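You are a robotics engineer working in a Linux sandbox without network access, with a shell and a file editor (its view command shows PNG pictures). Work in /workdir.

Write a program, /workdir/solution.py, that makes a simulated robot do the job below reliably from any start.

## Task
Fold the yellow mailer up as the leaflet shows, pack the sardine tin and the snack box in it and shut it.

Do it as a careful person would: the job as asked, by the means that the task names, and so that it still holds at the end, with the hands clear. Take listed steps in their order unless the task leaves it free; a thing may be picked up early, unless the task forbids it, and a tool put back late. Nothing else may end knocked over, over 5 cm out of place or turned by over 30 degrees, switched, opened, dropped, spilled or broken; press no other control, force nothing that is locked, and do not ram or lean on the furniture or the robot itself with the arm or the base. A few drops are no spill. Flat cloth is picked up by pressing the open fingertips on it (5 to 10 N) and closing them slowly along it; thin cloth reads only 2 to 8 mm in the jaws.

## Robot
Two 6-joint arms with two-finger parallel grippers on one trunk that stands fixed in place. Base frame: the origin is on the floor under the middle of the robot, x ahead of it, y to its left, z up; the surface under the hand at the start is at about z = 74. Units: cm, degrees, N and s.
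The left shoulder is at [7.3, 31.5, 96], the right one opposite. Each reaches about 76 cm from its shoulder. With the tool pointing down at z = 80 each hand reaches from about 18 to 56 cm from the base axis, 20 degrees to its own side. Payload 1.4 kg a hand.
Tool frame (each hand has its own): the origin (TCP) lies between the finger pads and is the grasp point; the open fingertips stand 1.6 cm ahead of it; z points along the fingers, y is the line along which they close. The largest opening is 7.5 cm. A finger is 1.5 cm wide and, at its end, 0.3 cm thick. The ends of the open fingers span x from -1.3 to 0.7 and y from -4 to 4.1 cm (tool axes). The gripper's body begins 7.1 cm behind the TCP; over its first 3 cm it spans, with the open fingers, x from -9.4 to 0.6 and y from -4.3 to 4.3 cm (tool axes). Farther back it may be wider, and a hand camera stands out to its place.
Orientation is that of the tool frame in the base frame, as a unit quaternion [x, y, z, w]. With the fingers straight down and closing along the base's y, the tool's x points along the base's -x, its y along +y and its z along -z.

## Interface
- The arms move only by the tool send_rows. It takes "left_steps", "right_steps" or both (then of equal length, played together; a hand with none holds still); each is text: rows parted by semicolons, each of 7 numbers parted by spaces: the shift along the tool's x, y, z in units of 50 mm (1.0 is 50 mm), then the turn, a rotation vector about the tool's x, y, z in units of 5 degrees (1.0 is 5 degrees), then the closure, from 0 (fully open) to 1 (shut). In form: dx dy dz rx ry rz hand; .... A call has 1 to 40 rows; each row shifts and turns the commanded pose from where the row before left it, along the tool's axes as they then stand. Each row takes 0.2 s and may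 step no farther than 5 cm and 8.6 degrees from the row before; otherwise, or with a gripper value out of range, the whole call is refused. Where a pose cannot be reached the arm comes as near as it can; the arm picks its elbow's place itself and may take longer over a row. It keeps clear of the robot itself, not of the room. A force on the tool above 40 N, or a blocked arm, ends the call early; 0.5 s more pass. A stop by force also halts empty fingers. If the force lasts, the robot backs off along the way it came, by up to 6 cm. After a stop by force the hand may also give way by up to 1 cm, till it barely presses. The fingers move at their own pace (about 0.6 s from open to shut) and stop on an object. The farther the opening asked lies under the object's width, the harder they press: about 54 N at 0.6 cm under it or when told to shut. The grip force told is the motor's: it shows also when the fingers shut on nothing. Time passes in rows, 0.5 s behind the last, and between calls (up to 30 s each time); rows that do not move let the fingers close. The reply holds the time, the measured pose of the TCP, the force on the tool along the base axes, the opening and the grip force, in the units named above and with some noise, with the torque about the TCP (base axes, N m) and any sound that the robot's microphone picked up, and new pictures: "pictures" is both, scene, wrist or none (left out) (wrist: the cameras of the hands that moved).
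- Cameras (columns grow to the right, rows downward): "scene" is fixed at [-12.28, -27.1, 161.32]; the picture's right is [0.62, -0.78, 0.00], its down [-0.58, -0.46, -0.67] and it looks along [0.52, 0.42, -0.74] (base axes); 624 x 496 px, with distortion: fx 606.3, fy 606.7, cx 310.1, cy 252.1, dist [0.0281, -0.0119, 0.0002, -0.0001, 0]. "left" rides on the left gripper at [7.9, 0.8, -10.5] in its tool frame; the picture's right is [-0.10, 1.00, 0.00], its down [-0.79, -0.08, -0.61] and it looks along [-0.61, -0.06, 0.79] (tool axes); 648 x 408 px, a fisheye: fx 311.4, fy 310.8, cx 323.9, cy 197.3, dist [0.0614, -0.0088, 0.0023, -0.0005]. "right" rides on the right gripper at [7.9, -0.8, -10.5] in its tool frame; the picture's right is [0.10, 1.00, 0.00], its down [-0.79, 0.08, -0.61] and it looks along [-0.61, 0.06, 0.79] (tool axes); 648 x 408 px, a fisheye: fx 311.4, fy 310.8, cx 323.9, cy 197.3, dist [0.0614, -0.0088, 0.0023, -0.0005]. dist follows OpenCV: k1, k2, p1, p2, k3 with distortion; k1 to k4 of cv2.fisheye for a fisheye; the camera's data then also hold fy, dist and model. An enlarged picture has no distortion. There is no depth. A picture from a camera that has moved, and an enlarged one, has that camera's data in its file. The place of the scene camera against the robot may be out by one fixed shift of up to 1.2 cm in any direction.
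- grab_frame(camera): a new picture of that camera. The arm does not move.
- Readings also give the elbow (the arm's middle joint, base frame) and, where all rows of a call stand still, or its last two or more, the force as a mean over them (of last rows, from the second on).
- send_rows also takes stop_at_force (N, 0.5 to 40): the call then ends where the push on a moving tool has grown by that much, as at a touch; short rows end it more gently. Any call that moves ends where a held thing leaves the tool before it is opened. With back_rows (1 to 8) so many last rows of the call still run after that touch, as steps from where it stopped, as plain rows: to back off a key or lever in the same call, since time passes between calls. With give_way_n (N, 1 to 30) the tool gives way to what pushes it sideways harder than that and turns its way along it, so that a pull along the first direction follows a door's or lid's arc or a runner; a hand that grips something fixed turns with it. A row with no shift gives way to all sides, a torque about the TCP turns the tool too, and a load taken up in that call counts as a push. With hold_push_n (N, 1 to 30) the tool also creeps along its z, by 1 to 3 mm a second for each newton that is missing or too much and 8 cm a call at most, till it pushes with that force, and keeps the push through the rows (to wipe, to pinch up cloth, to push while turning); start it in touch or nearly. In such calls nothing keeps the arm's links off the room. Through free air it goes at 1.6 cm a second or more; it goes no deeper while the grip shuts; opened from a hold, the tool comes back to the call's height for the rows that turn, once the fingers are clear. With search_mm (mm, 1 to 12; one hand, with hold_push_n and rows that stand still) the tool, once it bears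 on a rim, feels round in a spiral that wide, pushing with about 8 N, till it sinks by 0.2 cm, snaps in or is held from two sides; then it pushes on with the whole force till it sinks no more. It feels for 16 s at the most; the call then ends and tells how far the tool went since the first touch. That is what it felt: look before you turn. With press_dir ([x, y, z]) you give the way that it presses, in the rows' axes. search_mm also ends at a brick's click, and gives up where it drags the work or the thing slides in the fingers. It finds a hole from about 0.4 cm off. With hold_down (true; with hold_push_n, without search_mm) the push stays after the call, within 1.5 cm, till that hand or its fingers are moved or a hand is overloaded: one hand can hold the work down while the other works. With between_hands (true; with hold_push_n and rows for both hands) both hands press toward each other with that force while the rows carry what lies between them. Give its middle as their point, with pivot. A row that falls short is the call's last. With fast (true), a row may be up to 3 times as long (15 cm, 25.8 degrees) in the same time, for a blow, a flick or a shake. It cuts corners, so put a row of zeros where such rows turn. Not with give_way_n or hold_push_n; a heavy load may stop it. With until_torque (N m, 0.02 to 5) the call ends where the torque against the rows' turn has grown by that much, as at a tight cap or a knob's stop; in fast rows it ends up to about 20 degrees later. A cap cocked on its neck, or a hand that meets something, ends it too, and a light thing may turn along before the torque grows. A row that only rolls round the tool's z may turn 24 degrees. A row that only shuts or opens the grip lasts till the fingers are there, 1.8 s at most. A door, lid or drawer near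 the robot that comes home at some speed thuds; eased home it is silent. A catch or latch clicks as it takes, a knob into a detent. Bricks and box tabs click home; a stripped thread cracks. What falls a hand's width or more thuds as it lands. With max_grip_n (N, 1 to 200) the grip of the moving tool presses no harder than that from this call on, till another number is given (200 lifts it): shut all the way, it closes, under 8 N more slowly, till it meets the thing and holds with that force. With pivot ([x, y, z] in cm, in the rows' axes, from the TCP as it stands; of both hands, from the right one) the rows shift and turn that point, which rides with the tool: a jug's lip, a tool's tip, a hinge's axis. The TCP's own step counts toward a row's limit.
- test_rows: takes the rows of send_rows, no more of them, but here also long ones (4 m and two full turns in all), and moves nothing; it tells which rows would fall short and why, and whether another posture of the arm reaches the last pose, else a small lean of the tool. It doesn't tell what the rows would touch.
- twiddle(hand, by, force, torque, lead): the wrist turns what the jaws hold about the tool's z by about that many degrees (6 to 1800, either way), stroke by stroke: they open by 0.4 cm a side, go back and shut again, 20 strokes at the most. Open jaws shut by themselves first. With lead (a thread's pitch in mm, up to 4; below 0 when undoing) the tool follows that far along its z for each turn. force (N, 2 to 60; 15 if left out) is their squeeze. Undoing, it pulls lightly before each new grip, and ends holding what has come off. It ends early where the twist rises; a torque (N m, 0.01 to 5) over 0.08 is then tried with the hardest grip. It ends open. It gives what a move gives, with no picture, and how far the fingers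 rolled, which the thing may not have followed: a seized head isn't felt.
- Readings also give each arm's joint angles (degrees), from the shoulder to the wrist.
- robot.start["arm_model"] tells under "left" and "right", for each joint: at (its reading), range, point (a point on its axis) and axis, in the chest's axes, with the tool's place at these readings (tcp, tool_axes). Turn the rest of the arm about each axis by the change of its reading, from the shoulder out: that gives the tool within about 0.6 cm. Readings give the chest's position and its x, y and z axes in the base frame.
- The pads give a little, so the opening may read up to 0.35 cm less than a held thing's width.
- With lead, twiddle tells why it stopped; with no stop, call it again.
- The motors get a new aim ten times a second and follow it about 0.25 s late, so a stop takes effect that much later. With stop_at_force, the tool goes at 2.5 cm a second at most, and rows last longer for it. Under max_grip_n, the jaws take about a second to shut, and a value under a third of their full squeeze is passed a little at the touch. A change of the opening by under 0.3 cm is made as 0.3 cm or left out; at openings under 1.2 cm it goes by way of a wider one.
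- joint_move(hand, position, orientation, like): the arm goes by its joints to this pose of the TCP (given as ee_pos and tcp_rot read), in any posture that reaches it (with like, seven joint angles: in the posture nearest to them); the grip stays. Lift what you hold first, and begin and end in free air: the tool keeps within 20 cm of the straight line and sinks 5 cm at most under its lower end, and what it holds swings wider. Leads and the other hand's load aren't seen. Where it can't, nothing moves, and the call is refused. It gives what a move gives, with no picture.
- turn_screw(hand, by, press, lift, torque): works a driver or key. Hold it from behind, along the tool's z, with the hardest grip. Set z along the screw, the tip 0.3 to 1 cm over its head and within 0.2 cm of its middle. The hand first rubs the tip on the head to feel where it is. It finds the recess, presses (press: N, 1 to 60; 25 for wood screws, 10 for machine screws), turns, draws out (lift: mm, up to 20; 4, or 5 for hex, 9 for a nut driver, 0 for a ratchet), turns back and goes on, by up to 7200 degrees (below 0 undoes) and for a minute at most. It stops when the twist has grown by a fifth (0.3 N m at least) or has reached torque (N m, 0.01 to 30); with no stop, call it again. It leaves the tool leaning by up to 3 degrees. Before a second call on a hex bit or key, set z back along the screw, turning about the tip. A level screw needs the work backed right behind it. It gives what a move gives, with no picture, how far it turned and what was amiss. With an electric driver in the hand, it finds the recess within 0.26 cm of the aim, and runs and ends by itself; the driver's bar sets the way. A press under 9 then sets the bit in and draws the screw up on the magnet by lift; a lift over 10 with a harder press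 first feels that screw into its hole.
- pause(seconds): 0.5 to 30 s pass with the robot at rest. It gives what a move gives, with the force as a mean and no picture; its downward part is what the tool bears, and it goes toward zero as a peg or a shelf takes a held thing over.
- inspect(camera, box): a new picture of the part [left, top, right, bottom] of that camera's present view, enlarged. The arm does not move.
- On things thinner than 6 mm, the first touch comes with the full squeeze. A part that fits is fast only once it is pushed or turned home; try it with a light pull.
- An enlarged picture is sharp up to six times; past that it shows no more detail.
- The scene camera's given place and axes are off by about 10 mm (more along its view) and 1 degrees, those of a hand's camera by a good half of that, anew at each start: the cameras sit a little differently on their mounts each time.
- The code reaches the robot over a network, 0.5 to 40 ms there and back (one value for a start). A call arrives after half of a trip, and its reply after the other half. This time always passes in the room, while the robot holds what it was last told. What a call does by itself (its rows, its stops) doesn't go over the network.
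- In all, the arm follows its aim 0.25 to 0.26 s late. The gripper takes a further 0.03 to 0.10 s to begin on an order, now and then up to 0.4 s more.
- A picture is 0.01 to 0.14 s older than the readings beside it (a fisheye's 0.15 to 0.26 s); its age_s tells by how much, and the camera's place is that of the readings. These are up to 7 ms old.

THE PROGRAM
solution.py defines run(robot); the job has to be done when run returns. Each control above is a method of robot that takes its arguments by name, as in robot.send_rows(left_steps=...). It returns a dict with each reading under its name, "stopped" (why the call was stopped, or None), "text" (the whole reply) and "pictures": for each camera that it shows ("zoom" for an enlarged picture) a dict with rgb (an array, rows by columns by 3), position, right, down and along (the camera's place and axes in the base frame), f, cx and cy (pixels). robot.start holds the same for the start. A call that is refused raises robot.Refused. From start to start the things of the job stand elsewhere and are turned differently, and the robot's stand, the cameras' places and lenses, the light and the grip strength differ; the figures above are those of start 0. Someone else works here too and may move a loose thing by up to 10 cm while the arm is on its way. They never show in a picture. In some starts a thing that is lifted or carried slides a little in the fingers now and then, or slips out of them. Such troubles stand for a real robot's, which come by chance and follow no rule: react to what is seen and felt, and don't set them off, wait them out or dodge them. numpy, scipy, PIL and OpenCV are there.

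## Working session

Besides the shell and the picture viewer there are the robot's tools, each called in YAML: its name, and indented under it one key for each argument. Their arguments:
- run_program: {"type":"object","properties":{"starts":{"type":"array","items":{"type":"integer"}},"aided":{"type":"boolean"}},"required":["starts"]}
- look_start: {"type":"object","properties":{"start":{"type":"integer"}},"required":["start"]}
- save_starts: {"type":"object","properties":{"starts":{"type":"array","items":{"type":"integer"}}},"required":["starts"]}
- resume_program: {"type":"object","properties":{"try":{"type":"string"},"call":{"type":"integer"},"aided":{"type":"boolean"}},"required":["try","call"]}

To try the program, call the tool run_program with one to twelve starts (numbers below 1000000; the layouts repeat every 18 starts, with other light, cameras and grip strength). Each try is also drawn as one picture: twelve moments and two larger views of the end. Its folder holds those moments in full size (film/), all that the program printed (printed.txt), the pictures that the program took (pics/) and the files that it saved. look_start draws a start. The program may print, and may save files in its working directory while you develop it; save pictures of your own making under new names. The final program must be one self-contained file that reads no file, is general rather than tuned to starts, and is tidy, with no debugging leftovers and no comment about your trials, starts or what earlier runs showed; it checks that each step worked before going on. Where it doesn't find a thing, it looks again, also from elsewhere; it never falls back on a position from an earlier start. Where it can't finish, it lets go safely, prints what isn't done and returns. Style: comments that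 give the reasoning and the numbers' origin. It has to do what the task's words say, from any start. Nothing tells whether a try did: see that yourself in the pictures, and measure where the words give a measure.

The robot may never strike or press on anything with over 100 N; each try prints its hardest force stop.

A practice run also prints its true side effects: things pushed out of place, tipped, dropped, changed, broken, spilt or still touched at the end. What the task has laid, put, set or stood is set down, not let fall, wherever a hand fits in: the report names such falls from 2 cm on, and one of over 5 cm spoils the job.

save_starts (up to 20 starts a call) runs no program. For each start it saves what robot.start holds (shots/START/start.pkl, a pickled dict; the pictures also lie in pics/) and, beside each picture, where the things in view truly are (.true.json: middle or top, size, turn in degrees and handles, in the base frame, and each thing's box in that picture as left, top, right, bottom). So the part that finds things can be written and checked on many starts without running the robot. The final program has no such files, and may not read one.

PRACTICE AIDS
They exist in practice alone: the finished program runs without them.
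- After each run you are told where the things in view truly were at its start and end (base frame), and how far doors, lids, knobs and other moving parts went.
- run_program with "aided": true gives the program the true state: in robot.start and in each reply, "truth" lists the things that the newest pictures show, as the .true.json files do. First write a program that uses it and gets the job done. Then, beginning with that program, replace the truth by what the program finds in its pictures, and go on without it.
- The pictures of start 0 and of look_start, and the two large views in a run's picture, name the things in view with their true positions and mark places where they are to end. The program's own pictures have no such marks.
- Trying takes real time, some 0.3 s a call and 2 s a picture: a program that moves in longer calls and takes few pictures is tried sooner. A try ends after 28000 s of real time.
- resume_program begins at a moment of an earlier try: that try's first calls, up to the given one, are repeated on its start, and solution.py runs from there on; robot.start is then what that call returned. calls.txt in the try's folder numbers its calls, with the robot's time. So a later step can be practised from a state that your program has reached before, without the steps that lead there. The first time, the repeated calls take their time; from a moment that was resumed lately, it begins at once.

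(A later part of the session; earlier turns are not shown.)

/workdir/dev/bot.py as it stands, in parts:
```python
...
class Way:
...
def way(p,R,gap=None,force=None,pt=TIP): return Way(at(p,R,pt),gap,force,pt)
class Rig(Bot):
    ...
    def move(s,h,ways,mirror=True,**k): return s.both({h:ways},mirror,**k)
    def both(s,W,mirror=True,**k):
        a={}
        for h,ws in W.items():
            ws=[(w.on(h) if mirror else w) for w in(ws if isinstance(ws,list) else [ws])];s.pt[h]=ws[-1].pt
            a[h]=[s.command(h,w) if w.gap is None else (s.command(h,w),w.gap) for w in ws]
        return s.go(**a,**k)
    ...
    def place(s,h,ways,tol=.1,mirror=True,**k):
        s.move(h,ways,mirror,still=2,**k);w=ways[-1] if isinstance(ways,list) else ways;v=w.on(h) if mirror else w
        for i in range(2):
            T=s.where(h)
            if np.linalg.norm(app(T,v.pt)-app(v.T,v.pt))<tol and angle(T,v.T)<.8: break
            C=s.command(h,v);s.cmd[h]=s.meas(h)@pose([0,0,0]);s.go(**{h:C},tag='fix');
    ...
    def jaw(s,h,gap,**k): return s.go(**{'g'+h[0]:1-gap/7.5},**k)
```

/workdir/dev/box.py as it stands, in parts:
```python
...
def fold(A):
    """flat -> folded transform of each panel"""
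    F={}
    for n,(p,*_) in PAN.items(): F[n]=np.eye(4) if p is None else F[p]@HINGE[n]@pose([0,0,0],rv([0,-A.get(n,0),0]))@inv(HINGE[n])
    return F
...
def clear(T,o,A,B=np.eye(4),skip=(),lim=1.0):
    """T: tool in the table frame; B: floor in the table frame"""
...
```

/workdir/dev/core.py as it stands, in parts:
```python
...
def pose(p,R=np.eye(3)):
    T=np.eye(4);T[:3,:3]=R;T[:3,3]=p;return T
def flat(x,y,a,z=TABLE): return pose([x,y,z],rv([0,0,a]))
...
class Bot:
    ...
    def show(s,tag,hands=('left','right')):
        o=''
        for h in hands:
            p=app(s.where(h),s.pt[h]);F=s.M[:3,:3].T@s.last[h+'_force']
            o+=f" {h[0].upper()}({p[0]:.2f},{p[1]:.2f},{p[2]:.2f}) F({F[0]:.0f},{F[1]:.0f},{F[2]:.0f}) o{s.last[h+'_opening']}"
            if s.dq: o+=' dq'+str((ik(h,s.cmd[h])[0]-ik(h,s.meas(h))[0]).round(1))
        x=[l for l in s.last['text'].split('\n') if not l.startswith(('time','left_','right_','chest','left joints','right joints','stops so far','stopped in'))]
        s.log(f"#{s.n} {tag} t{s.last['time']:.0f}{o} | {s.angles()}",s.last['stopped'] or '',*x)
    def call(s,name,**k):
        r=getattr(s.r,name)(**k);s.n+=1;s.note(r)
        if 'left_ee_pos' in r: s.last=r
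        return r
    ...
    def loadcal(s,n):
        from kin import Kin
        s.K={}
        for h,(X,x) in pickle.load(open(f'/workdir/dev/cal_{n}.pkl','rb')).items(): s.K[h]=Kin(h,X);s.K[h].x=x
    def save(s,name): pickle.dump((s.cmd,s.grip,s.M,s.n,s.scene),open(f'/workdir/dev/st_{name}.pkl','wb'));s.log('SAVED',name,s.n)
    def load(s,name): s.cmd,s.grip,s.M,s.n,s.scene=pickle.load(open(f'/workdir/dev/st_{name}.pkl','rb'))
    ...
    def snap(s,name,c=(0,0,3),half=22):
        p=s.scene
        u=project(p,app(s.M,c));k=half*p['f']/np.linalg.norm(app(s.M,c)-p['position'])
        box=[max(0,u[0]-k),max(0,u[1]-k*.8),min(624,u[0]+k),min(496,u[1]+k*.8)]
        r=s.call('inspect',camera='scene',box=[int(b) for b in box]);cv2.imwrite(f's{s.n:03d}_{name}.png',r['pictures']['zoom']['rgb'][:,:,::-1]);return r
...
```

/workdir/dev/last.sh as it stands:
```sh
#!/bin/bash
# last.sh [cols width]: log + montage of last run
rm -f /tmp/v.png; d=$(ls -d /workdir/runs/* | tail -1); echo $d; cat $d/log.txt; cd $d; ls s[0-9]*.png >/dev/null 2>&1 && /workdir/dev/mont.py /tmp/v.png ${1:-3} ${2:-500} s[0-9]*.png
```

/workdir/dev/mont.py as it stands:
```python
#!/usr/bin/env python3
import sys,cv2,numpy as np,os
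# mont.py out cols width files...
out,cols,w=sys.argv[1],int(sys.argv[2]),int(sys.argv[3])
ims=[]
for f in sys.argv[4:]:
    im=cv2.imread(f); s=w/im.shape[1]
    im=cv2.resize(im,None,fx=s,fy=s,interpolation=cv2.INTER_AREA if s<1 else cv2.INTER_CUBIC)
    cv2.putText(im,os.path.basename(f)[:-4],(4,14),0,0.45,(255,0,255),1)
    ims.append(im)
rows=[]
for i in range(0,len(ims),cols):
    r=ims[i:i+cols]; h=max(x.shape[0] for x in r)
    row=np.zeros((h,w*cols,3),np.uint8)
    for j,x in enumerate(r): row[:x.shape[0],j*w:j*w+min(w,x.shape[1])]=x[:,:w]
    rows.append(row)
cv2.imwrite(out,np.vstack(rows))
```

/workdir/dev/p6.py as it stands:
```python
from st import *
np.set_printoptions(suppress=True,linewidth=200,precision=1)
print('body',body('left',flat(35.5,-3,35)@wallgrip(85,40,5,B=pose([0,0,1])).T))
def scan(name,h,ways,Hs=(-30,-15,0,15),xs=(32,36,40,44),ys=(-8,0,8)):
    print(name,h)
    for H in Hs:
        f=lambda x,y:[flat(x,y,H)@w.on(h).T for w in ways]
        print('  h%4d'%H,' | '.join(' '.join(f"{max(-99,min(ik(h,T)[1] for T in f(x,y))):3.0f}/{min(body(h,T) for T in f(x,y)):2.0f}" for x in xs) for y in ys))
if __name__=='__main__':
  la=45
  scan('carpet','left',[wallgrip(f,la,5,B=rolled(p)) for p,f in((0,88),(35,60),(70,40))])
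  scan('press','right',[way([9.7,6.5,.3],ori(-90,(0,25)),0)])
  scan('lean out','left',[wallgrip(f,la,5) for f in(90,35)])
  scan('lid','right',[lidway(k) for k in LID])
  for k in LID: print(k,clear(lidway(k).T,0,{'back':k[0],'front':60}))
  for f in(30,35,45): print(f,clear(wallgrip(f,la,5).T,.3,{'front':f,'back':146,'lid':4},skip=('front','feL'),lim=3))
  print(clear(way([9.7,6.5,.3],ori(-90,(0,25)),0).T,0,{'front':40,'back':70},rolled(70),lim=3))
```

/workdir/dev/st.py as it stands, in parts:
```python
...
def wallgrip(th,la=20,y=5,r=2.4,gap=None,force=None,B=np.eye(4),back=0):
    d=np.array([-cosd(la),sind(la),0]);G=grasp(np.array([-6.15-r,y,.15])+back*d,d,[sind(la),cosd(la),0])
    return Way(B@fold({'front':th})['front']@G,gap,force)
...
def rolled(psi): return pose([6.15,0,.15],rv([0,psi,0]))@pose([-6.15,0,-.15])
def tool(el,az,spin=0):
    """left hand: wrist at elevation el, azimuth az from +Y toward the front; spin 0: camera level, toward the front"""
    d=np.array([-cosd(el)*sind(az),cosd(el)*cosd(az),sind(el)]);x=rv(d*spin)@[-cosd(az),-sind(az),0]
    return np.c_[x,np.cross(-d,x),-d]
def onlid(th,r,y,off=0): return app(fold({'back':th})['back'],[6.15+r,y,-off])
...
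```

View /tmp/v.png

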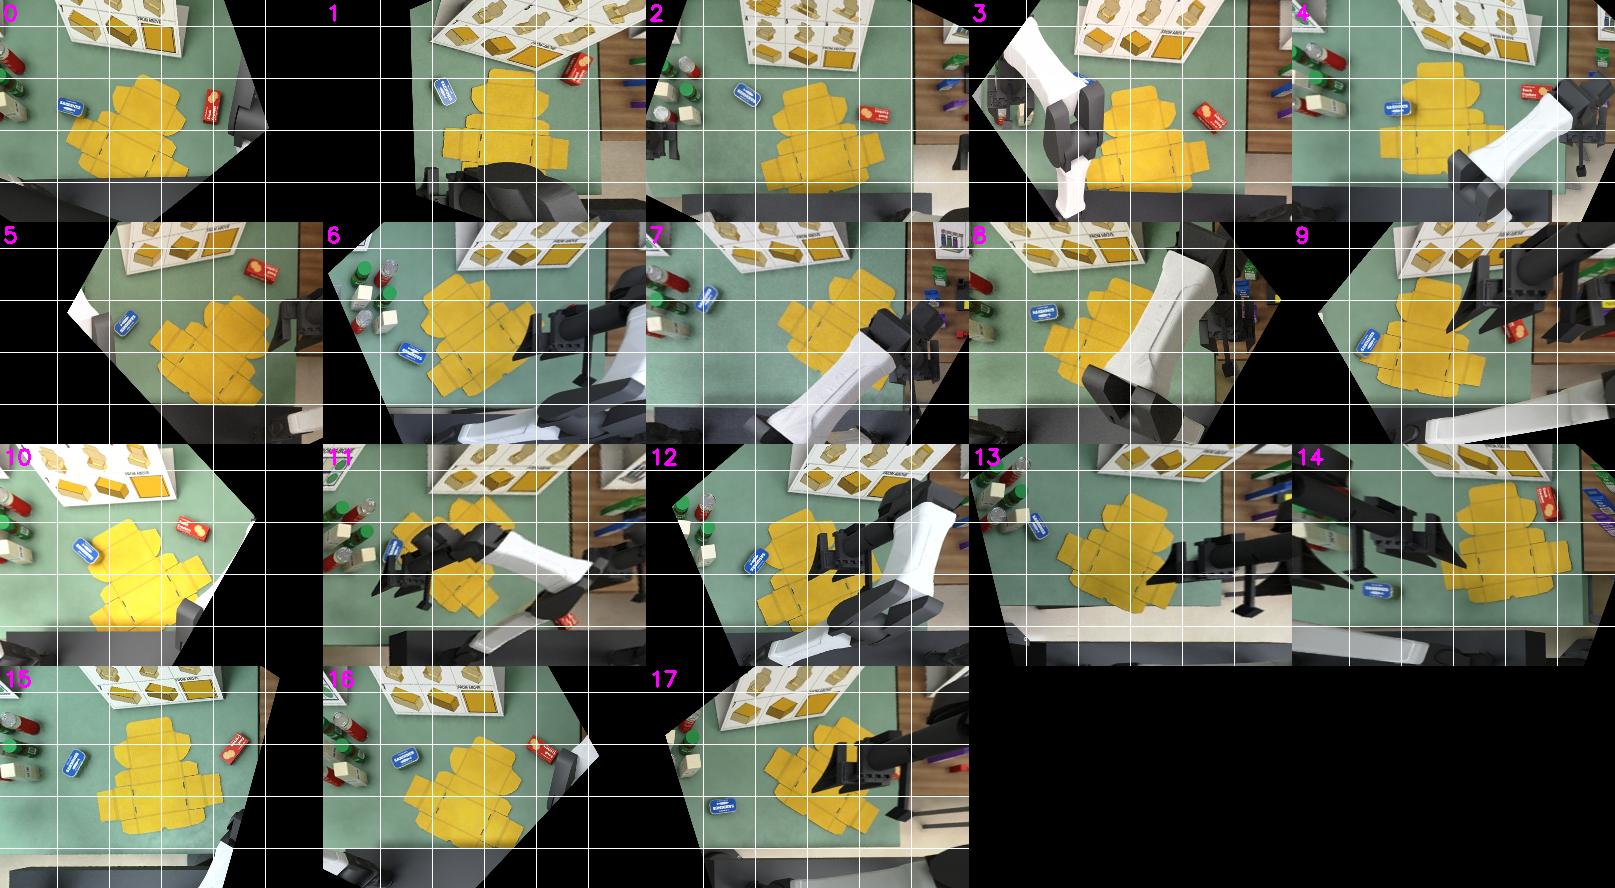

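```bash
cd /workdir/dev; sed -i '/^LID=/d;/^def lidway/d' st.py; cat >> st.py <<'E'
LID=[(30,15,17.5,2.2,16,0),(30,15,10.5,2.2,16,0),(50,15,9.8,1.5,17,0),(75,14.3,8.8,1.,20,3),(100,13,8,.7,28,6),(115,12,7.5,.6,40,8),(128,11,7.5,.5,52,10),(138,9.6,7.5,.4,58,10),(147,8.5,7.5,.3,62,10)]
def lidway(k): return way(onlid(*k[:4]),tool(*k[4:]),0)
E
cat > p7.py <<'E'
from p6 import *
k=dict(Hs=(-18,-12,-6),xs=(33,35,37,39),ys=(0,4,8))
for la in(32,):
  scan(f'carpet{la}','left',[wallgrip(f,la,5,B=rolled(p)) for p,f in((0,88),(35,56),(75,36))],**k)
  scan('hold','left',[wallgrip(f,la,5,back=bk) for f,bk in((105,0),(62,0),(62,5))],**k)
scan('lid','right',[lidway(k) for k in LID],**k)
for k in LID: print(k,clear(lidway(k).T,0,{'back':k[0],'front':60},lim=1.5))
E
python p7.py
```

```text
body 15.949760237694093
carpet32 left
  h -18  -1/23  -8/25 -21/27 -23/29 |  -0/23  -6/25 -14/27 -24/29 |  -1/23  -5/25 -12/27 -25/29
  h -12   7/22   1/24  -6/26 -19/28 |   6/22   2/24  -4/26 -13/28 |   5/22   1/24  -4/26 -11/28
  h  -6  14/22  10/24   4/26  -3/28 |  13/22   9/24   4/26  -2/28 |  11/22   7/24   3/26  -3/28
hold left
  h -18  11/15  15/17  19/18  23/20 |   8/14  12/16  16/18  20/20 |   6/14  11/17  15/20  20/22
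  h -12   9/13  13/15  16/17  20/19 |   5/13   8/15  12/17  16/19 |   3/13   6/15  10/17  15/19
  h  -6   9/12  12/14  15/16  19/18 |   4/12   7/14  10/15  14/17 |  -0/11   3/13   7/15  11/17
lid right
  h -18  14/17  14/19  14/21  15/23 |  16/17  16/19  16/21  16/23 |  19/17  19/19  19/21  19/23
  h -12  14/18  14/20  14/22  14/24 |  15/18  15/20  15/22  15/24 |  17/18  17/20  17/22  17/24
  h  -6  14/20  14/22  -1/24 -19/26 |  14/20  14/22  14/24   3/26 |  15/20  15/22  15/24  15/26
(30, 15, 17.5, 2.2, 16, 0) {}
(30, 15, 10.5, 2.2, 16, 0) {'wingL': '0.0@-h4x1'}
(50, 15, 9.8, 1.5, 17, 0) {'lid': '1.0@-h0x1', 'wingL': '0.0@-h3x1'}
(75, 14.3, 8.8, 1.0, 20, 3) {'lid': '0.3@-h0x1', 'wingL': '0.0@-h2x1'}
(100, 13, 8, 0.7, 28, 6) {'lid': '0.0@+h1x1', 'wingL': '0.0@+h2x1'}
(115, 12, 7.5, 0.6, 40, 8) {'lid': '0.0@+h0x1', 'wingL': '0.2@+h2x1'}
(128, 11, 7.5, 0.5, 52, 10) {'lid': '0.0@+h0x1', 'wingL': '0.6@+h2x1'}
(138, 9.6, 7.5, 0.4, 58, 10) {'lid': '0.0@+h0x1', 'wingL': '0.9@+h2x1'}
(147, 8.5, 7.5, 0.3, 62, 10) {'lid': '0.0@+h0x1', 'wingL': '1.1@+h1x1'}
```

```bash
cd /workdir/dev; cat > exp.py <<'E'
from st import *
def run(robot):
    b=Rig(robot);b.load('d');b.loadcal(15);h='left';g='right';la=42
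    G=lambda th,**k:wallgrip(th,la,5,**k)
    b.M=flat(39,3,-12);b.move(h,G(88,B=pose([0,0,.3])),tag='carry',step=2,turn=5);b.place(h,G(100),tag='down')
    b.move(g,[way(onlid(28,15,20,-6),tool(25,5),0)],tag='near')
    b.place(g,lidway(LID[0]),tag='l0');b.move(g,lidway(LID[1]),step=1.5,tag='l1');b.snap('under',(8,-4,5),22)
    for k,f in zip(LID[2:7],(105,100,85,72,62)): b.both({g:lidway(k),h:G(f)},step=1.5,tag=f'l{k[0]}')
    b.snap('128',(0,0,5),25)
    b.jaw(h,3,tag='open');out=Way(pose([0,4,3])@G(62,back=7).T,3);b.move(h,[G(62,back=5),out],tag='out')
    for k in LID[7:]: b.move(g,lidway(k),step=1,tag=f'l{k[0]}')
    b.snap('147',(0,0,5),25);b.call('pause',seconds=30);b.show('held',(g,));b.save('e')
    b.move(g,[lidway(k) for k in LID[7:5:-1]],step=1,tag='l128')
    b.move(h,[G(62,back=5,gap=4),G(62,gap=4)],tag='in');b.jaw(h,0,tag='close')
    for k,f in zip(LID[5:2:-1],(70,80,88)): b.both({g:lidway(k),h:G(f)},step=1.5,tag=f'l{k[0]}')
    b.move(g,way(onlid(72,14,20,1.5),tool(25,5),0),tag='off');b.place(h,G(90),tag='hold');b.save('f')
    b.snap('end',(4,0,8),28);b.call('pause',seconds=20);b.show('rest',(h,))
E
```

```text
(no output)
```

resume_program:
  try: "036_start15"
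  call: 78
  aided: true

```text
start 15: the program ran to its end; ended at 215 s after 34 calls; force stops 0; side effects: none; picture: runs/037_start15/film.png
truly, at the start (base frame, cm): yellow mailer middle [41.2, 0.2, 74.1], turned -81.0 degrees; sardine tin middle [54.1, 31.5, 75.0], turned -29.0 degrees; yellow mailer inside top [41.6, 0.2, 74.3], turned -81.0 degrees; snack box middle [59.5, -28.3, 75.0], turned 142.0 degrees; saltine stack middle [50.2, 48.2, 78.3], turned -83.0 degrees; tomato paste can middle [50.2, 57.0, 78.3], turned -83.0 degrees; saltine stack middle [59.0, 57.0, 78.3], turned -97.0 degrees; salsa jar middle [59.0, 48.2, 78.0], turned -97.0 degrees; drying sachet pack middle [54.2, -51.0, 79.2], turned -83.0 degrees; storage caddy middle [56.2, 74.5, 77.0], turned -90.0 degrees; yellow mailer left inner wall middle [38.1, 20.4, 74.1], turned to 0.0 degrees (shut 90.0, open 0.0); tomato paste can middle [67.8, 48.2, 78.3], turned -97.0 degrees; salsa jar middle [67.8, 57.0, 78.0], turned -83.0 degrees; yellow mailer right inner wall middle [44.4, -20.0, 74.1], turned to 0.0 degrees (shut 90.0, open 0.0); yellow mailer left wall top middle [38.6, 17.0, 74.1], turned to 0.0 degrees (shut 90.0, open 0.0); yellow mailer right front ear middle [34.1, -13.8, 74.1], turned to -0.0 degrees (shut 90.0, open 0.0)
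truly, at the end (base frame, cm): yellow mailer middle [32.3, 9.9, 74.1], turned -151.0 degrees; sardine tin middle [54.1, 31.5, 75.0], turned -29.0 degrees; yellow mailer inside top [32.5, 9.6, 74.3], turned -151.0 degrees; snack box middle [59.5, -28.3, 75.0], turned 142.0 degrees; yellow mailer back wall middle [36.3, 2.7, 76.6], turned to 49.3 degrees (shut 90.0, open 0.0); yellow mailer front wall middle [28.6, 16.7, 76.9], turned to 60.6 degrees (shut 90.0, open 0.0); yellow mailer left outer wall middle [44.1, 16.5, 74.2], turned to 0.1 degrees (shut 90.0, open 0.0); yellow mailer left back ear middle [47.4, 9.0, 76.4], turned to -0.4 degrees (shut 90.0, open 0.0); yellow mailer left front ear middle [39.8, 22.8, 76.8], turned to 0.1 degrees (shut 90.0, open 0.0); yellow mailer tuck flap middle [41.9, -7.3, 90.3], turned to 0.0 degrees (shut 90.0, open 0.0); yellow mailer lid middle [39.1, -2.4, 83.5], turned to 0.8 degrees (shut 90.0, open 0.0); yellow mailer left wall top middle [47.2, 18.1, 74.2], turned to -0.0 degrees (shut 90.0, open 0.0); yellow mailer right outer wall middle [20.5, 3.4, 74.2], turned to 0.0 degrees (shut 90.0, open 0.0); yellow mailer right back ear middle [25.1, -3.3, 76.5], turned to 0.6 degrees (shut 90.0, open 0.0); yellow mailer right front ear middle [17.5, 10.4, 76.8], turned to 0.3 degrees (shut 90.0, open 0.0); yellow mailer left lid wing middle [49.3, 3.1, 83.6], turned to 0.1 degrees (shut 90.0, open 0.0)
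truly, parts that move: yellow mailer left inner wall turns from 90 (shut) to 0 (open) degrees: 0 at the start, 0 to 0 on the way, -0 at the end; yellow mailer right inner wall turns from 90 (shut) to 0 (open) degrees: 0 at the start, 0 to 0 on the way, -0 at the end; yellow mailer left wall top turns from 90 (shut) to 0 (open) degrees: 0 at the start, 0 to 0 on the way, -0 at the end; yellow mailer right front ear turns from 90 (shut) to 0 (open) degrees: -0 at the start, -0 to 0.3 on the way, 0.3 at the end; yellow mailer front wall turns from 90 (shut) to 0 (open) degrees: 65.2 at the start, 56.7 to 105.5 on the way, 60.6 at the end; yellow mailer left front ear turns from 90 (shut) to 0 (open) degrees: 0 at the start, 0 to 0.2 on the way, 0.1 at the end; yellow mailer left outer wall turns from 90 (shut) to 0 (open) degrees: 0.1 at the start, 0 to 2.1 on the way, 0.1 at the end; yellow mailer right outer wall turns from 90 (shut) to 0 (open) degrees: 0.1 at the start, 0 to 1.8 on the way, 0 at the end
```

```bash
cd /workdir; dev/last.sh 4 380
```

```text
/workdir/runs/037_start15
#79 carry t131 L(-6.37,4.75,2.79) F(-4,-1,2) o0.22 | BW=27 FW=88 M=[38.7, 2.6, 74.2],-13,t0 
#80 down t132 L(-5.93,4.85,2.62) F(-2,-1,2) o0.22 | BW=27 FW=100 M=[38.7, 2.7, 74.2],-13,t0 
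#81 fix t133 L(-5.84,4.92,2.60) F(-3,-1,4) o0.22 | BW=27 FW=100 M=[38.8, 2.8, 74.2],-12,t0 
#82 fix t134 L(-5.77,4.96,2.60) F(-0,-2,4) o0.22 | BW=27 FW=100 M=[38.9, 2.8, 74.2],-12,t0 
#83 near t137 R(16.38,-19.83,11.97) F(4,-2,-1) o0.0 | BW=27 FW=100 M=[38.9, 2.8, 74.2],-12,t0 
#84 l0 t139 R(20.16,-17.60,5.39) F(1,-1,-0) o0.0 | BW=27 FW=100 M=[38.9, 2.8, 74.1],-12,t0 
#85 fix t139 R(20.33,-17.44,5.71) F(-4,0,2) o0.0 | BW=27 FW=100 M=[38.9, 2.8, 74.1],-12,t0 
#86 fix t140 R(20.21,-17.54,5.48) F(-2,0,1) o0.0 | BW=27 FW=100 M=[38.9, 2.8, 74.1],-12,t0 
#87 l1 t142 R(20.43,-10.50,5.60) F(-5,-1,3) o0.0 | BW=29 FW=100 RWING=1 M=[38.9, 2.9, 74.1],-12,t0 
#89 l50 t143 L(-5.58,4.99,2.58) F(-2,-1,3) o0.22 R(17.23,-9.93,9.83) F(5,0,-5) o0.0 | BW=46 FW=106 L=3 RWING=5 M=[39.0, 2.9, 74.2],-12,t0 
#90 l75 t144 L(-5.88,5.08,2.62) F(0,1,5) o0.22 R(11.75,-9.08,13.59) F(6,-1,-2) o0.0 | BW=63 FW=104 L=7 RWING=9 M=[38.9, 3.2, 74.5],-11,t3 
#91 l100 t146 L(-6.75,5.04,2.65) F(0,1,6) o0.22 R(5.97,-8.14,13.47) F(3,-1,1) o0.0 | BW=77 FW=97 LOW=2 L=7 RWING=6 M=[38.6, 3.1, 75.3],-12,t11 
#92 l115 t147 L(-7.32,5.05,2.51) F(1,4,7) o0.22 R(3.04,-7.44,11.90) F(3,-0,-1) o0.0 | BW=97 FW=83 LOW=2 L=6 RWING=1 M=[38.6, 3.1, 75.2],-12,t10 
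#93 l128 t148 L(-7.50,4.92,2.32) F(-1,4,7) o0.22 R(1.01,-7.31,9.64) F(2,-2,-0) o0.0 | BW=117 FW=67 LOW=1 L=6 RWING=1 M=[38.8, 2.9, 74.7],-13,t5 
#95 open t149 L(-7.66,5.69,1.53) F(-3,-0,-0) o3.01 | BW=83 FW=66 L=2 RWING=1 M=[35.0, 3.9, 74.2],-38,t1 
#96 out t150 L(-10.22,14.19,9.08) F(-0,-1,-2) o3.01 | BW=64 FW=65 L=1 RWING=1 M=[33.3, 9.0, 74.2],-56,t0 
#97 l138 t152 R(-0.72,-7.51,7.12) F(-2,-1,0) o0.0 | BW=62 FW=65 L=1 RWING=1 M=[33.0, 9.5, 74.1],-58,t0 
#98 l147 t152 R(-0.82,-7.52,5.27) F(-2,-2,1) o0.0 | BW=61 FW=65 L=1 RWING=1 M=[32.9, 9.6, 74.1],-59,t0 
#100 held t183 R(-0.81,-7.47,5.28) F(-1,-1,-0) o0.0 | BW=61 FW=65 L=1 RWING=1 M=[32.9, 9.7, 74.1],-59,t0 
SAVED e 100
#101 l128 t184 R(-0.31,-7.58,8.85) F(2,1,-0) o0.0 | BW=60 FW=65 L=1 RWING=1 M=[32.5, 10.0, 74.2],-61,t0 
#102 in t186 L(-7.37,5.62,1.74) F(-0,3,4) o4.0 | BW=60 FW=61 L=1 RWING=1 M=[32.3, 9.9, 74.1],-61,t0 
#103 close t187 L(-7.39,5.60,1.61) F(0,1,1) o0.0 | BW=60 FW=61 L=1 RWING=1 M=[32.3, 9.9, 74.1],-61,t0 
#104 l115 t188 L(-7.41,5.67,1.57) F(-2,-1,-0) o0.0 R(1.72,-7.60,11.40) F(3,2,-2) o0.0 | BW=57 FW=61 L=1 RWING=1 M=[32.3, 10.0, 74.1],-61,t0 
#105 l100 t189 L(-6.94,5.58,1.77) F(-3,1,0) o0.0 R(4.59,-8.00,13.09) F(-1,0,-2) o0.0 | BW=50 FW=61 L=1 RWING=1 M=[32.3, 10.0, 74.1],-61,t0 
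#106 l75 t190 L(-6.52,5.61,1.81) F(-3,-0,1) o0.0 R(10.74,-8.72,13.77) F(-2,-1,1) o0.0 | BW=50 FW=61 L=1 M=[32.3, 10.0, 74.1],-61,t0 
#107 off t192 R(11.83,-19.88,12.99) F(-4,2,0) o0.0 | BW=50 FW=61 L=1 M=[32.3, 10.0, 74.1],-61,t0 
#108 hold t193 L(-6.46,5.58,1.87) F(-1,-1,1) o0.0 | BW=50 FW=61 L=1 M=[32.3, 10.0, 74.1],-61,t0 
#109 fix t194 L(-6.24,5.21,2.18) F(3,0,0) o0.0 | BW=49 FW=61 L=1 M=[32.3, 9.9, 74.1],-61,t0 
#110 fix t194 L(-6.09,5.05,2.55) F(0,-0,-2) o0.0 | BW=49 FW=61 L=1 M=[32.3, 9.9, 74.1],-61,t0 
SAVED f 110
#112 rest t215 L(-6.10,5.03,2.57) F(1,-0,-0) o0.0 | BW=49 FW=61 L=1 M=[32.3, 9.9, 74.1],-61,t0 
```

View /tmp/v.png

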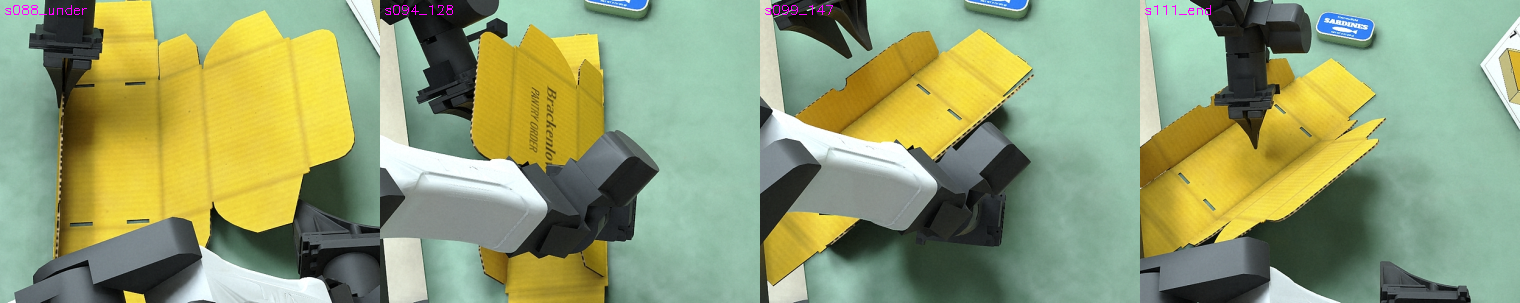

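```bash
cd /workdir/dev
cat > p7.py <<'E'
from p6 import *
k=dict(Hs=(-18,-12),xs=(39,41,43),ys=(-2,3))
for f in(50,42): scan('hold','left',[wallgrip(f,42,5)],**k)
scan('lid','right',[lidway(k) for k in LID],**k)
E
python p7.py | tail -9
cat > exp.py <<'E'
from st import *
def run(robot):
    b=Rig(robot);b.load('d');b.loadcal(15);h='left';g='right';la=42
    G=lambda th,**k:wallgrip(th,la,5,**k)
    b.M=flat(41,2,-15);b.move(h,G(88,B=pose([0,0,.3])),tag='carry',step=2,turn=5);b.place(h,G(100),tag='down')
    b.move(g,[way(onlid(28,15,20,-6),tool(25,5),0)],tag='near')
    b.place(g,lidway(LID[0]),tag='l0');b.move(g,lidway(LID[1]),step=1.5,tag='l1')
    for k,f in zip(LID[2:],(105,105,90,75,60,50,46)): b.both({g:lidway(k),h:G(f)},step=1.5,tag=f'l{k[0]}')
    b.move(g,way(onlid(149,8.3,7.5,0),tool(62,10),0,[-1.5,0,-3]),tag='push')
    b.snap('147',(0,0,5),25)
    for i in range(3): b.call('pause',seconds=15);b.show('held',(g,))
    b.save('e')
    for k,f in zip(LID[7:2:-1],(50,60,72,85,90)): b.both({g:lidway(k),h:G(f)},step=1.5,tag=f'l{k[0]}')
    b.move(g,way(onlid(72,14,20,1.5),tool(25,5),0),tag='off');b.place(h,G(90),tag='hold');b.save('f')
    b.snap('end',(4,0,8),28)
    for i in range(3): b.call('pause',seconds=30);b.show('rest',(h,))
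E
```

```text
hold left
  h -18  18/18  22/20  27/22 |  14/18  18/20  23/22
  h -12  16/16  20/18  24/20 |  10/16  15/17  19/19
hold left
  h -18  11/16  17/17  22/19 |   9/15  14/17  18/19
  h -12   5/14  10/16  15/17 |   0/13   7/15  14/17
lid right
  h -18  14/23  14/25  14/27 |  16/23  16/25  16/27
  h -12  14/24  -0/26 -18/28 |  15/24  15/26  12/28
```

resume_program:
  try: "036_start15"
  call: 78
  aided: true

```text
start 15: the program ran to its end; ended at 300 s after 34 calls; force stops 0; side effects: mailer front is still touched; picture: runs/038_start15/film.png
truly, at the start (base frame, cm): yellow mailer middle [41.2, 0.2, 74.1], turned -81.0 degrees; sardine tin middle [54.1, 31.5, 75.0], turned -29.0 degrees; yellow mailer inside top [41.6, 0.2, 74.3], turned -81.0 degrees; snack box middle [59.5, -28.3, 75.0], turned 142.0 degrees; saltine stack middle [50.2, 48.2, 78.3], turned -83.0 degrees; tomato paste can middle [50.2, 57.0, 78.3], turned -83.0 degrees; saltine stack middle [59.0, 57.0, 78.3], turned -97.0 degrees; salsa jar middle [59.0, 48.2, 78.0], turned -97.0 degrees; drying sachet pack middle [54.2, -51.0, 79.2], turned -83.0 degrees; storage caddy middle [56.2, 74.5, 77.0], turned -90.0 degrees; yellow mailer left inner wall middle [38.1, 20.4, 74.1], turned to 0.0 degrees (shut 90.0, open 0.0); tomato paste can middle [67.8, 48.2, 78.3], turned -97.0 degrees; salsa jar middle [67.8, 57.0, 78.0], turned -83.0 degrees; yellow mailer right inner wall middle [44.4, -20.0, 74.1], turned to 0.0 degrees (shut 90.0, open 0.0); yellow mailer left wall top middle [38.6, 17.0, 74.1], turned to 0.0 degrees (shut 90.0, open 0.0); yellow mailer right front ear middle [34.1, -13.8, 74.1], turned to -0.0 degrees (shut 90.0, open 0.0)
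truly, at the end (base frame, cm): yellow mailer middle [41.4, 1.6, 74.1], turned -105.0 degrees; sardine tin middle [54.1, 31.5, 75.0], turned -29.0 degrees; yellow mailer inside top [41.7, 1.5, 74.3], turned -105.0 degrees; snack box middle [59.5, -28.3, 75.0], turned 142.0 degrees; yellow mailer front wall middle [35.4, 3.3, 77.3], turned to 89.0 degrees (shut 90.0, open 0.0); yellow mailer left front ear middle [38.7, 15.6, 77.2], turned to 0.0 degrees (shut 90.0, open 0.0); yellow mailer right lid wing middle [45.6, -11.5, 86.5], turned to 1.4 degrees (shut 90.0, open 0.0); yellow mailer left outer wall middle [44.9, 14.7, 74.2], turned to 0.0 degrees (shut 90.0, open 0.0); yellow mailer left wall top middle [45.9, 18.0, 74.2], turned to -0.0 degrees (shut 90.0, open 0.0); yellow mailer right back ear middle [44.4, -12.4, 77.1], turned to -1.2 degrees (shut 90.0, open 0.0); yellow mailer back wall middle [47.7, -0.1, 77.3], turned to 82.5 degrees (shut 90.0, open 0.0); yellow mailer left back ear middle [51.1, 12.2, 77.1], turned to -1.2 degrees (shut 90.0, open 0.0); yellow mailer left inner wall middle [46.8, 21.3, 74.2], turned to -0.0 degrees (shut 90.0, open 0.0); yellow mailer left lid wing middle [51.8, 10.8, 86.5], turned to 0.1 degrees (shut 90.0, open 0.0); yellow mailer lid middle [48.7, -0.4, 86.4], turned to 1.2 degrees (shut 90.0, open 0.0); yellow mailer right inner wall middle [36.0, -18.0, 74.2], turned to -0.0 degrees (shut 90.0, open 0.0)
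truly, parts that move: yellow mailer left inner wall turns from 90 (shut) to 0 (open) degrees: 0 at the start, 0 to 0 on the way, -0 at the end; yellow mailer right inner wall turns from 90 (shut) to 0 (open) degrees: 0 at the start, 0 to 0 on the way, -0 at the end; yellow mailer left wall top turns from 90 (shut) to 0 (open) degrees: 0 at the start, 0 to 0 on the way, -0 at the end; yellow mailer right front ear turns from 90 (shut) to 0 (open) degrees: -0 at the start, -0 to -0 on the way, 0 at the end; yellow mailer front wall turns from 90 (shut) to 0 (open) degrees: 87.9 at the start, 44.6 to 107.7 on the way, 89 at the end; yellow mailer left front ear turns from 90 (shut) to 0 (open) degrees: 0 at the start, 0 to 0 on the way, 0 at the end; yellow mailer left outer wall turns from 90 (shut) to 0 (open) degrees: 0.2 at the start, 0 to 1.2 on the way, 0 at the end; yellow mailer right back ear turns from 90 (shut) to 0 (open) degrees: 0.6 at the start, -13.5 to 0.6 on the way, -1.2 at the end
```

```bash
cd /workdir; dev/last.sh 2 480 | cut -c1-170
```

```text
/workdir/runs/038_start15
#79 carry t131 L(-6.72,4.85,2.71) F(-5,-1,2) o0.22 | BW=26 FW=89 M=[40.3, 1.8, 74.2],-16,t0 
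#80 down t132 L(-6.20,4.88,2.62) F(-2,-1,3) o0.22 | BW=26 FW=101 M=[40.4, 1.8, 74.1],-15,t0 
#81 fix t133 L(-6.13,4.90,2.59) F(-2,-1,3) o0.22 | BW=26 FW=101 M=[40.4, 1.8, 74.2],-15,t0 
#82 fix t134 L(-6.02,4.92,2.58) F(-1,0,4) o0.22 | BW=26 FW=101 M=[40.5, 1.9, 74.1],-15,t0 
#83 near t137 R(16.42,-19.90,11.86) F(1,-1,1) o0.0 | BW=26 FW=101 M=[40.5, 1.9, 74.1],-15,t0 
#84 l0 t139 R(20.01,-17.62,5.48) F(-2,-1,1) o0.0 | BW=26 FW=101 L=-1 M=[40.6, 1.9, 74.1],-15,t0 
#85 fix t140 R(20.57,-17.41,5.69) F(-8,1,4) o0.0 | BW=26 FW=101 L=-1 M=[40.6, 1.9, 74.1],-15,t0 
#86 fix t140 R(20.45,-17.47,5.60) F(6,-3,-3) o0.0 | BW=26 FW=101 L=-1 M=[40.6, 1.9, 74.1],-15,t0 
#87 l1 t142 R(20.38,-10.58,5.59) F(-4,-1,2) o0.0 | BW=28 FW=101 RWING=1 M=[40.6, 1.9, 74.1],-15,t0 
#88 l50 t143 L(-5.79,4.95,2.56) F(-4,-1,3) o0.22 R(17.22,-10.00,9.89) F(5,0,-4) o0.0 | BW=45 FW=106 L=3 RWING=4 M=[40.6, 1.9, 74.2],-15,t0 
#89 l75 t145 L(-5.78,4.97,2.57) F(-2,-1,2) o0.22 R(11.64,-9.01,13.40) F(2,-1,-3) o0.0 | BW=64 FW=108 L=7 RWING=7 M=[40.6, 1.9, 74.3],-15,t2 
#90 l100 t146 L(-6.48,5.03,2.67) F(0,0,5) o0.22 R(5.76,-8.17,13.37) F(6,-0,-2) o0.0 | BW=84 FW=97 LOW=1 L=8 RWING=6 M=[40.5, 2.0, 74.7],-15,t5 
#91 l115 t148 L(-7.21,4.89,2.55) F(-5,3,13) o0.22 R(2.74,-7.51,11.72) F(1,-0,-0) o0.0 | BW=102 FW=80 LOW=1 L=6 RWING=1 M=[40.5, 2.0, 74.6],-15,t4 
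#92 l128 t149 L(-7.11,4.67,2.33) F(-2,3,5) o0.22 R(0.64,-7.23,9.64) F(-2,-2,-0) o0.0 | BW=121 FW=62 LOW=1 L=5 RWING=1 M=[41.1, 1.6, 74.4],-16,t2 
#93 l138 t150 L(-7.36,4.67,2.13) F(0,1,4) o0.22 R(0.22,-6.92,7.72) F(-2,-2,1) o0.0 | BW=130 FW=51 L=5 RWING=1 M=[41.2, 1.5, 74.4],-16,t3 
#94 l147 t151 L(-7.52,4.61,2.02) F(-0,1,3) o0.22 R(0.57,-6.60,6.35) F(1,-2,3) o0.0 | BW=135 FW=45 L=5 RWING=1 M=[41.1, 1.6, 74.1],-16,t0 
#95 push t152 R(0.25,-6.62,5.75) F(1,-1,5) o0.0 | BW=138 FW=45 L=8 RBE=-4 RWING=1 M=[41.1, 1.6, 74.1],-16,t0 
#97 held t167 R(0.01,-6.63,5.46) F(3,1,5) o0.0 | BW=142 FW=45 L=7 RBE=-12 RWING=1 M=[41.1, 1.6, 74.1],-16,t0 
#98 held t183 R(-0.03,-6.62,5.42) F(2,-0,5) o0.0 | BW=142 FW=45 L=6 RBE=-13 RWING=1 M=[41.1, 1.6, 74.1],-16,t0 
#99 held t198 R(-0.02,-6.63,5.39) F(3,-0,5) o0.0 | BW=142 FW=45 L=6 RBE=-14 RWING=1 M=[41.1, 1.6, 74.1],-16,t0 
SAVED e 99
#100 l138 t200 L(-7.25,4.66,2.19) F(-2,1,2) o0.22 R(-0.28,-7.10,7.15) F(-0,-1,-1) o0.0 | BW=136 FW=48 L=4 RBE=-5 RWING=1 M=[41.2, 1.5, 74.2],-16,t0 
#101 l128 t200 L(-6.48,4.59,2.46) F(-1,-0,1) o0.22 R(-0.02,-7.41,9.19) F(3,3,0) o0.0 | BW=129 FW=57 L=4 RBE=-1 RWING=1 M=[41.6, 1.2, 74.2],-16,t0 
#102 l115 t201 L(-6.11,4.60,2.61) F(-4,1,4) o0.22 R(1.78,-7.47,11.50) F(3,2,-1) o0.0 | BW=115 FW=70 L=3 RBE=-1 RWING=1 M=[41.5, 1.2, 74.2],-16,t0 
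#103 l100 t203 L(-5.57,4.63,2.71) F(-4,-1,3) o0.22 R(4.60,-8.05,13.07) F(-1,-1,3) o0.0 | BW=102 FW=84 LBE=-1 L=2 RBE=-1 RWING=1 M=[41.5, 1.2, 74.1],-16,t0 
#104 l75 t204 L(-5.31,4.59,2.73) F(-2,-1,3) o0.22 R(10.69,-8.69,13.62) F(-2,0,0) o0.0 | BW=83 FW=88 LBE=-1 L=1 RBE=-1 RWING=1 M=[41.6, 1.2, 74.2],-16,t0 
#105 off t205 R(11.77,-19.88,12.76) F(-4,2,1) o0.0 | BW=83 FW=88 LBE=-1 L=1 RBE=-1 RWING=1 M=[41.6, 1.3, 74.1],-16,t0 
#106 hold t206 L(-5.32,4.60,2.74) F(-3,-0,4) o0.22 | BW=83 FW=88 LBE=-1 L=1 RBE=-1 RWING=1 M=[41.6, 1.3, 74.1],-16,t0 
#107 fix t207 L(-5.37,4.69,2.74) F(2,-1,3) o0.22 | BW=83 FW=88 LBE=-1 L=1 RBE=-1 RWING=1 M=[41.6, 1.3, 74.1],-16,t0 
#108 fix t208 L(-5.75,4.87,2.73) F(5,-1,0) o0.22 | BW=82 FW=89 LBE=-1 L=1 RBE=-1 RWING=1 M=[41.4, 1.5, 74.1],-15,t0 
SAVED f 108
#110 rest t238 L(-5.76,4.90,2.71) F(2,-1,2) o0.22 | BW=82 FW=89 LBE=-1 L=1 RBE=-1 RWING=1 M=[41.4, 1.6, 74.1],-15,t0 
#111 rest t269 L(-5.79,4.93,2.72) F(1,-1,3) o0.22 | BW=82 FW=89 LBE=-1 L=1 RBE=-1 RWING=1 M=[41.4, 1.6, 74.1],-15,t0 
#112 rest t300 L(-5.80,4.94,2.72) F(1,-1,3) o0.22 | BW=82 FW=89 LBE=-1 L=1 RBE=-1 RWING=1 M=[41.4, 1.6, 74.1],-15,t0 
```

View /tmp/v.png

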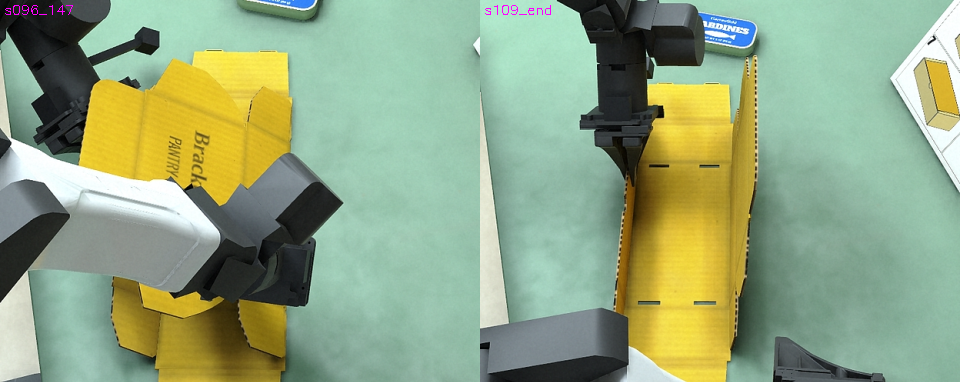

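```bash
cd /workdir/dev
cat >> st.py <<'E'
def onear(n,th,ep,u,r,off):
    s=1 if n=='back' else -1;k=n[0]+'eL'
    return app(fold({n:th,k:ep})[k],[s*(6.15+r),10+u,-off])
BEAR=[(0,8,1.5,1.8,30,2),(0,4.2,1.5,1.8,30,2),(30,4.2,1.5,.8,30,10),(60,4.2,1.5,.6,30,18),(90,4.2,1.4,.4,30,25),(120,4.2,1.4,.3,30,28),(145,4.3,1.4,.4,30,30),(160,4.4,1.4,.5,30,32)]
def bear(k,th=86): return way(onear('back',th,*k[:4]),tool(k[4],k[5],SPIN),0)
SPIN=-10
FEAR=[(0,8,3,1.6,42,5),(0,4,3,1.6,42,5),(30,4.1,3,.6,42,5),(60,4.2,3,.6,42,3),(90,4.2,3,.6,42,0),(120,4.2,3,.5,42,-3),(145,4.3,3,.4,42,-6),(160,4.4,3,.3,42,-8)]
def fear(k): return way(onear('front',90,*k[:4]),tool(k[4],k[5],90),0)
def siderow(lean,la): return rv([-lean,0,0])@rv([0,-la,0])@DOWN
def onside(a,g,u,off,x=-1.5):
    A={'outL':a,'topL':g/2,'inL':g/2};return app(fold(A)['inL'],[x,17.31+u,-off]),A
# outer angle, fold angle, distance along the inner wall, offset, lean, gap
SIDEP=[(20,0,4,1.6,55,0),(40,0,4,.7,55,0),(65,0,4,.35,55,0),(90,0,4,.3,50,0),(90,30,4,.25,42,1.5),(90,60,4,.15,34,4),(90,85,4,.1,26,6),(90,105,4,0,20,5.7),(90,130,4,0,14,4.6),(90,155,4,0,7,3),(90,172,4,0,2,1.7)]
def sideway(k,la=20):
    p,A=onside(*k[:4]);return way(p,siderow(k[4],la),k[5],pt=[.1,-k[5]/2,1.6])
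def heel(rho,s=1): return pose([0,-s*10.32,0],rv([s*rho,0,0]))@pose([0,s*10.32,0])
E
cat > p9.py <<'E'
from p6 import *
W={'back':85,'front':90}
for k in BEAR: w=bear(k);print(k,app(w.T,TIP).round(1),clear(w.T,0,dict(W,beL=k[0]),lim=1.5))
for k in FEAR: w=fear(k);print(k,app(w.T,TIP).round(1),clear(w.T,0,dict(W,feL=k[0],beL=88),lim=1.5))
for k in SIDEP: w=sideway(k);print(k,app(w.T,w.pt).round(1),app(w.T,w.pt*[1,-1,1]).round(1),clear(w.T,k[5],dict(W,feL=90,beL=90,**onside(*k[:4])[1]),lim=.9))
k=dict(Hs=(-15,0,10),xs=(35,38,41),ys=(-4,2,8))
scan('bear','right',[bear(k) for k in BEAR],**k);scan('fear','right',[fear(k) for k in FEAR],**k);scan('side','right',[sideway(k) for k in SIDEP],**k)
E
python p9.py
```

```text
body 15.949760237694093
(0, 8, 1.5, 1.8, 30, 2) [ 8.2 18.   1.5] {'table': '1.2@+h0x1'}
(0, 4.2, 1.5, 1.8, 30, 2) [ 8.2 14.2  1.5] {'table': '1.2@+h0x1', 'beL': '0.9@-h2x1'}
(30, 4.2, 1.5, 0.8, 30, 10) [ 5.  14.1  1.7] {'table': '1.4@+h0x1', 'beL': '0.1@-h0x1', 'outL': '1.1@+h0x1'}
(60, 4.2, 1.5, 0.6, 30, 18) [ 3.  12.7  1.9] {'beL': '0.1@-h0x1', 'outL': '1.3@+h0x1'}
(90, 4.2, 1.4, 0.4, 30, 25) [ 2.1 10.5  1.8] {'floor': '1.2@+h0x1', 'beL': '0.1@-h0x1', 'outL': '1.2@+h0x1'}
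(120, 4.2, 1.4, 0.3, 30, 28) [2.4 8.3 1.8] {'floor': '1.2@+h0x1', 'beL': '0.1@-h0x-0', 'wingL': '1.5@bh9x-8'}
(145, 4.3, 1.4, 0.4, 30, 30) [3.3 6.8 1.8] {'table': '1.4@+h0x1', 'floor': '1.1@+h0x1', 'back': '1.2@-h4x-4', 'beL': '0.1@-h0x-0', 'wingL': '0.2@bh9x-7'}
(160, 4.4, 1.4, 0.5, 30, 32) [4.1 6.1 1.7] {'table': '1.4@+h0x1', 'floor': '1.1@+h0x1', 'back': '0.4@-h4x-4', 'feL': '1.0@ch13x5', 'beL': '0.1@-h0x-0', 'wingL': '0.0@bh9x-7'}
(0, 8, 3, 1.6, 42, 5) [-7.9 18.   3.2] {'table': '0.4@+h6x-9'}
(0, 4, 3, 1.6, 42, 5) [-7.9 14.   3.2] {'table': '0.4@+h6x-9', 'feL': '1.2@-h2x1', 'inL': '1.5@-h6x-8'}
(30, 4.1, 3, 0.6, 42, 5) [-4.7 13.9  3.2] {'table': '0.4@+h6x-9', 'feL': '0.2@-h0x1', 'inL': '0.8@+h6x-8'}
(60, 4.2, 3, 0.6, 42, 3) [-2.9 12.7  3.2] {'table': '0.4@+h6x-9', 'feL': '0.1@-h0x1', 'inL': '0.3@+h6x-9'}
(90, 4.2, 3, 0.6, 42, 0) [-1.9 10.8  3.2] {'table': '0.4@+h6x-9', 'feL': '0.2@+h0x1', 'inL': '0.1@+h6x-9'}
(120, 4.2, 3, 0.5, 42, -3) [-2.2  8.5  3.2] {'table': '0.4@+h6x-9', 'feL': '0.0@+h0x1', 'topL': '1.1@-h6x-8', 'inL': '0.1@+h6x-9'}
(145, 4.3, 3, 0.4, 42, -6) [-3.2  6.8  3.2] {'table': '0.4@+h6x-9', 'feL': '0.0@+h0x1', 'outL': '0.7@-h6x-9', 'topL': '0.2@-h6x-9', 'inL': '0.1@+h6x-9'}
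(160, 4.4, 3, 0.3, 42, -8) [-4.2  6.   3.2] {'table': '0.4@+h6x-9', 'front': '0.7@+h5x-0', 'feL': '0.0@+h0x1', 'outL': '0.1@-h6x-9', 'topL': '0.1@+h6x-9', 'inL': '0.1@+h6x-9'}
(20, 0, 4, 1.6, 55, 0) [-1.5 21.2  2.3] [-1.5 21.2  2.3] {'inL': '0.4@-h3x0'}
(40, 0, 4, 0.7, 55, 0) [-1.5 19.3  6.6] [-1.5 19.3  6.6] {'inL': '0.3@-h2x1'}
(65, 0, 4, 0.35, 55, 0) [-1.5 15.4  9.9] [-1.5 15.4  9.9] {'inL': '0.0@-h0x1'}
(90, 0, 4, 0.3, 50, 0) [-1.5 10.8 11.1] [-1.5 10.8 11.1] {'inL': '0.0@-h0x1'}
(90, 30, 4, 0.25, 42, 1.5) [-1.5  8.5 10.8] [-1.5  9.6  9.8] {'inL': '0.0@-h0x1'}
(90, 60, 4, 0.15, 34, 4) [-1.5  6.7  9.3] [-1.5 10.   7.1] {'outL': '0.3@+h0x1', 'topL': '0.0@+h0x0', 'inL': '0.0@+h0x-0'}
(90, 85, 4, 0.1, 26, 6) [-1.5  5.9  7.6] [-1.5 11.3  4.9] {'outL': '0.7@+h0x1', 'inL': '0.0@-h0x1'}
(90, 105, 4, 0, 20, 5.7) [-1.5  5.9  6. ] [-1.5 11.2  4. ] {'outL': '0.7@+h0x1', 'inL': '0.0@-h0x0'}
(90, 130, 4, 0, 14, 4.6) [-1.5  6.5  4.3] [-1.5 11.   3.2] {'feL': '0.8@+h0x1', 'outL': '0.5@+h0x1', 'inL': '0.0@-h0x0'}
(90, 155, 4, 0, 7, 3) [-1.5  7.8  3. ] [-1.5 10.8  2.7] {'feL': '0.6@+h0x1', 'outL': '0.3@+h0x1', 'inL': '0.0@-h0x0'}
(90, 172, 4, 0, 2, 1.7) [-1.5  8.9  2.6] [-1.5 10.6  2.5] {'feL': '0.5@+h0x1', 'outL': '0.2@+h0x1', 'topL': '0.4@+h4x-2', 'inL': '0.0@-h0x0'}
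bear right
  h -15  11/18  19/21  25/24 |   9/18  17/21  24/24 |  12/18  19/21  25/24
  h   0  28/22  28/25  28/28 |  28/22  28/25  28/28 |  29/22  29/25  29/28
  h  10  16/25   3/28 -23/31 |  28/25  22/28  -8/31 |  28/25  28/28   2/31
fear right
  h -15  -0/13   2/15   3/18 | -26/10 -22/13 -19/17 | -43/ 9 -38/12 -34/15
  h   0  26/22  29/25  30/28 |  11/21  13/24  15/27 |  -8/19  -5/22  -2/26
  h  10  41/26  41/29  41/32 |  29/26  30/29  32/32 |  14/26  17/29  18/32
side right
  h -15   8/12  15/15  21/18 |   3/12   9/15  16/18 |   2/12   9/15  16/18
  h   0  29/19  31/22  31/25 |  26/19  34/22  34/25 |  25/19  32/22  39/25
  h  10  31/21  31/24  31/27 |  31/21  31/24  31/27 |  34/21  34/24  34/27
```

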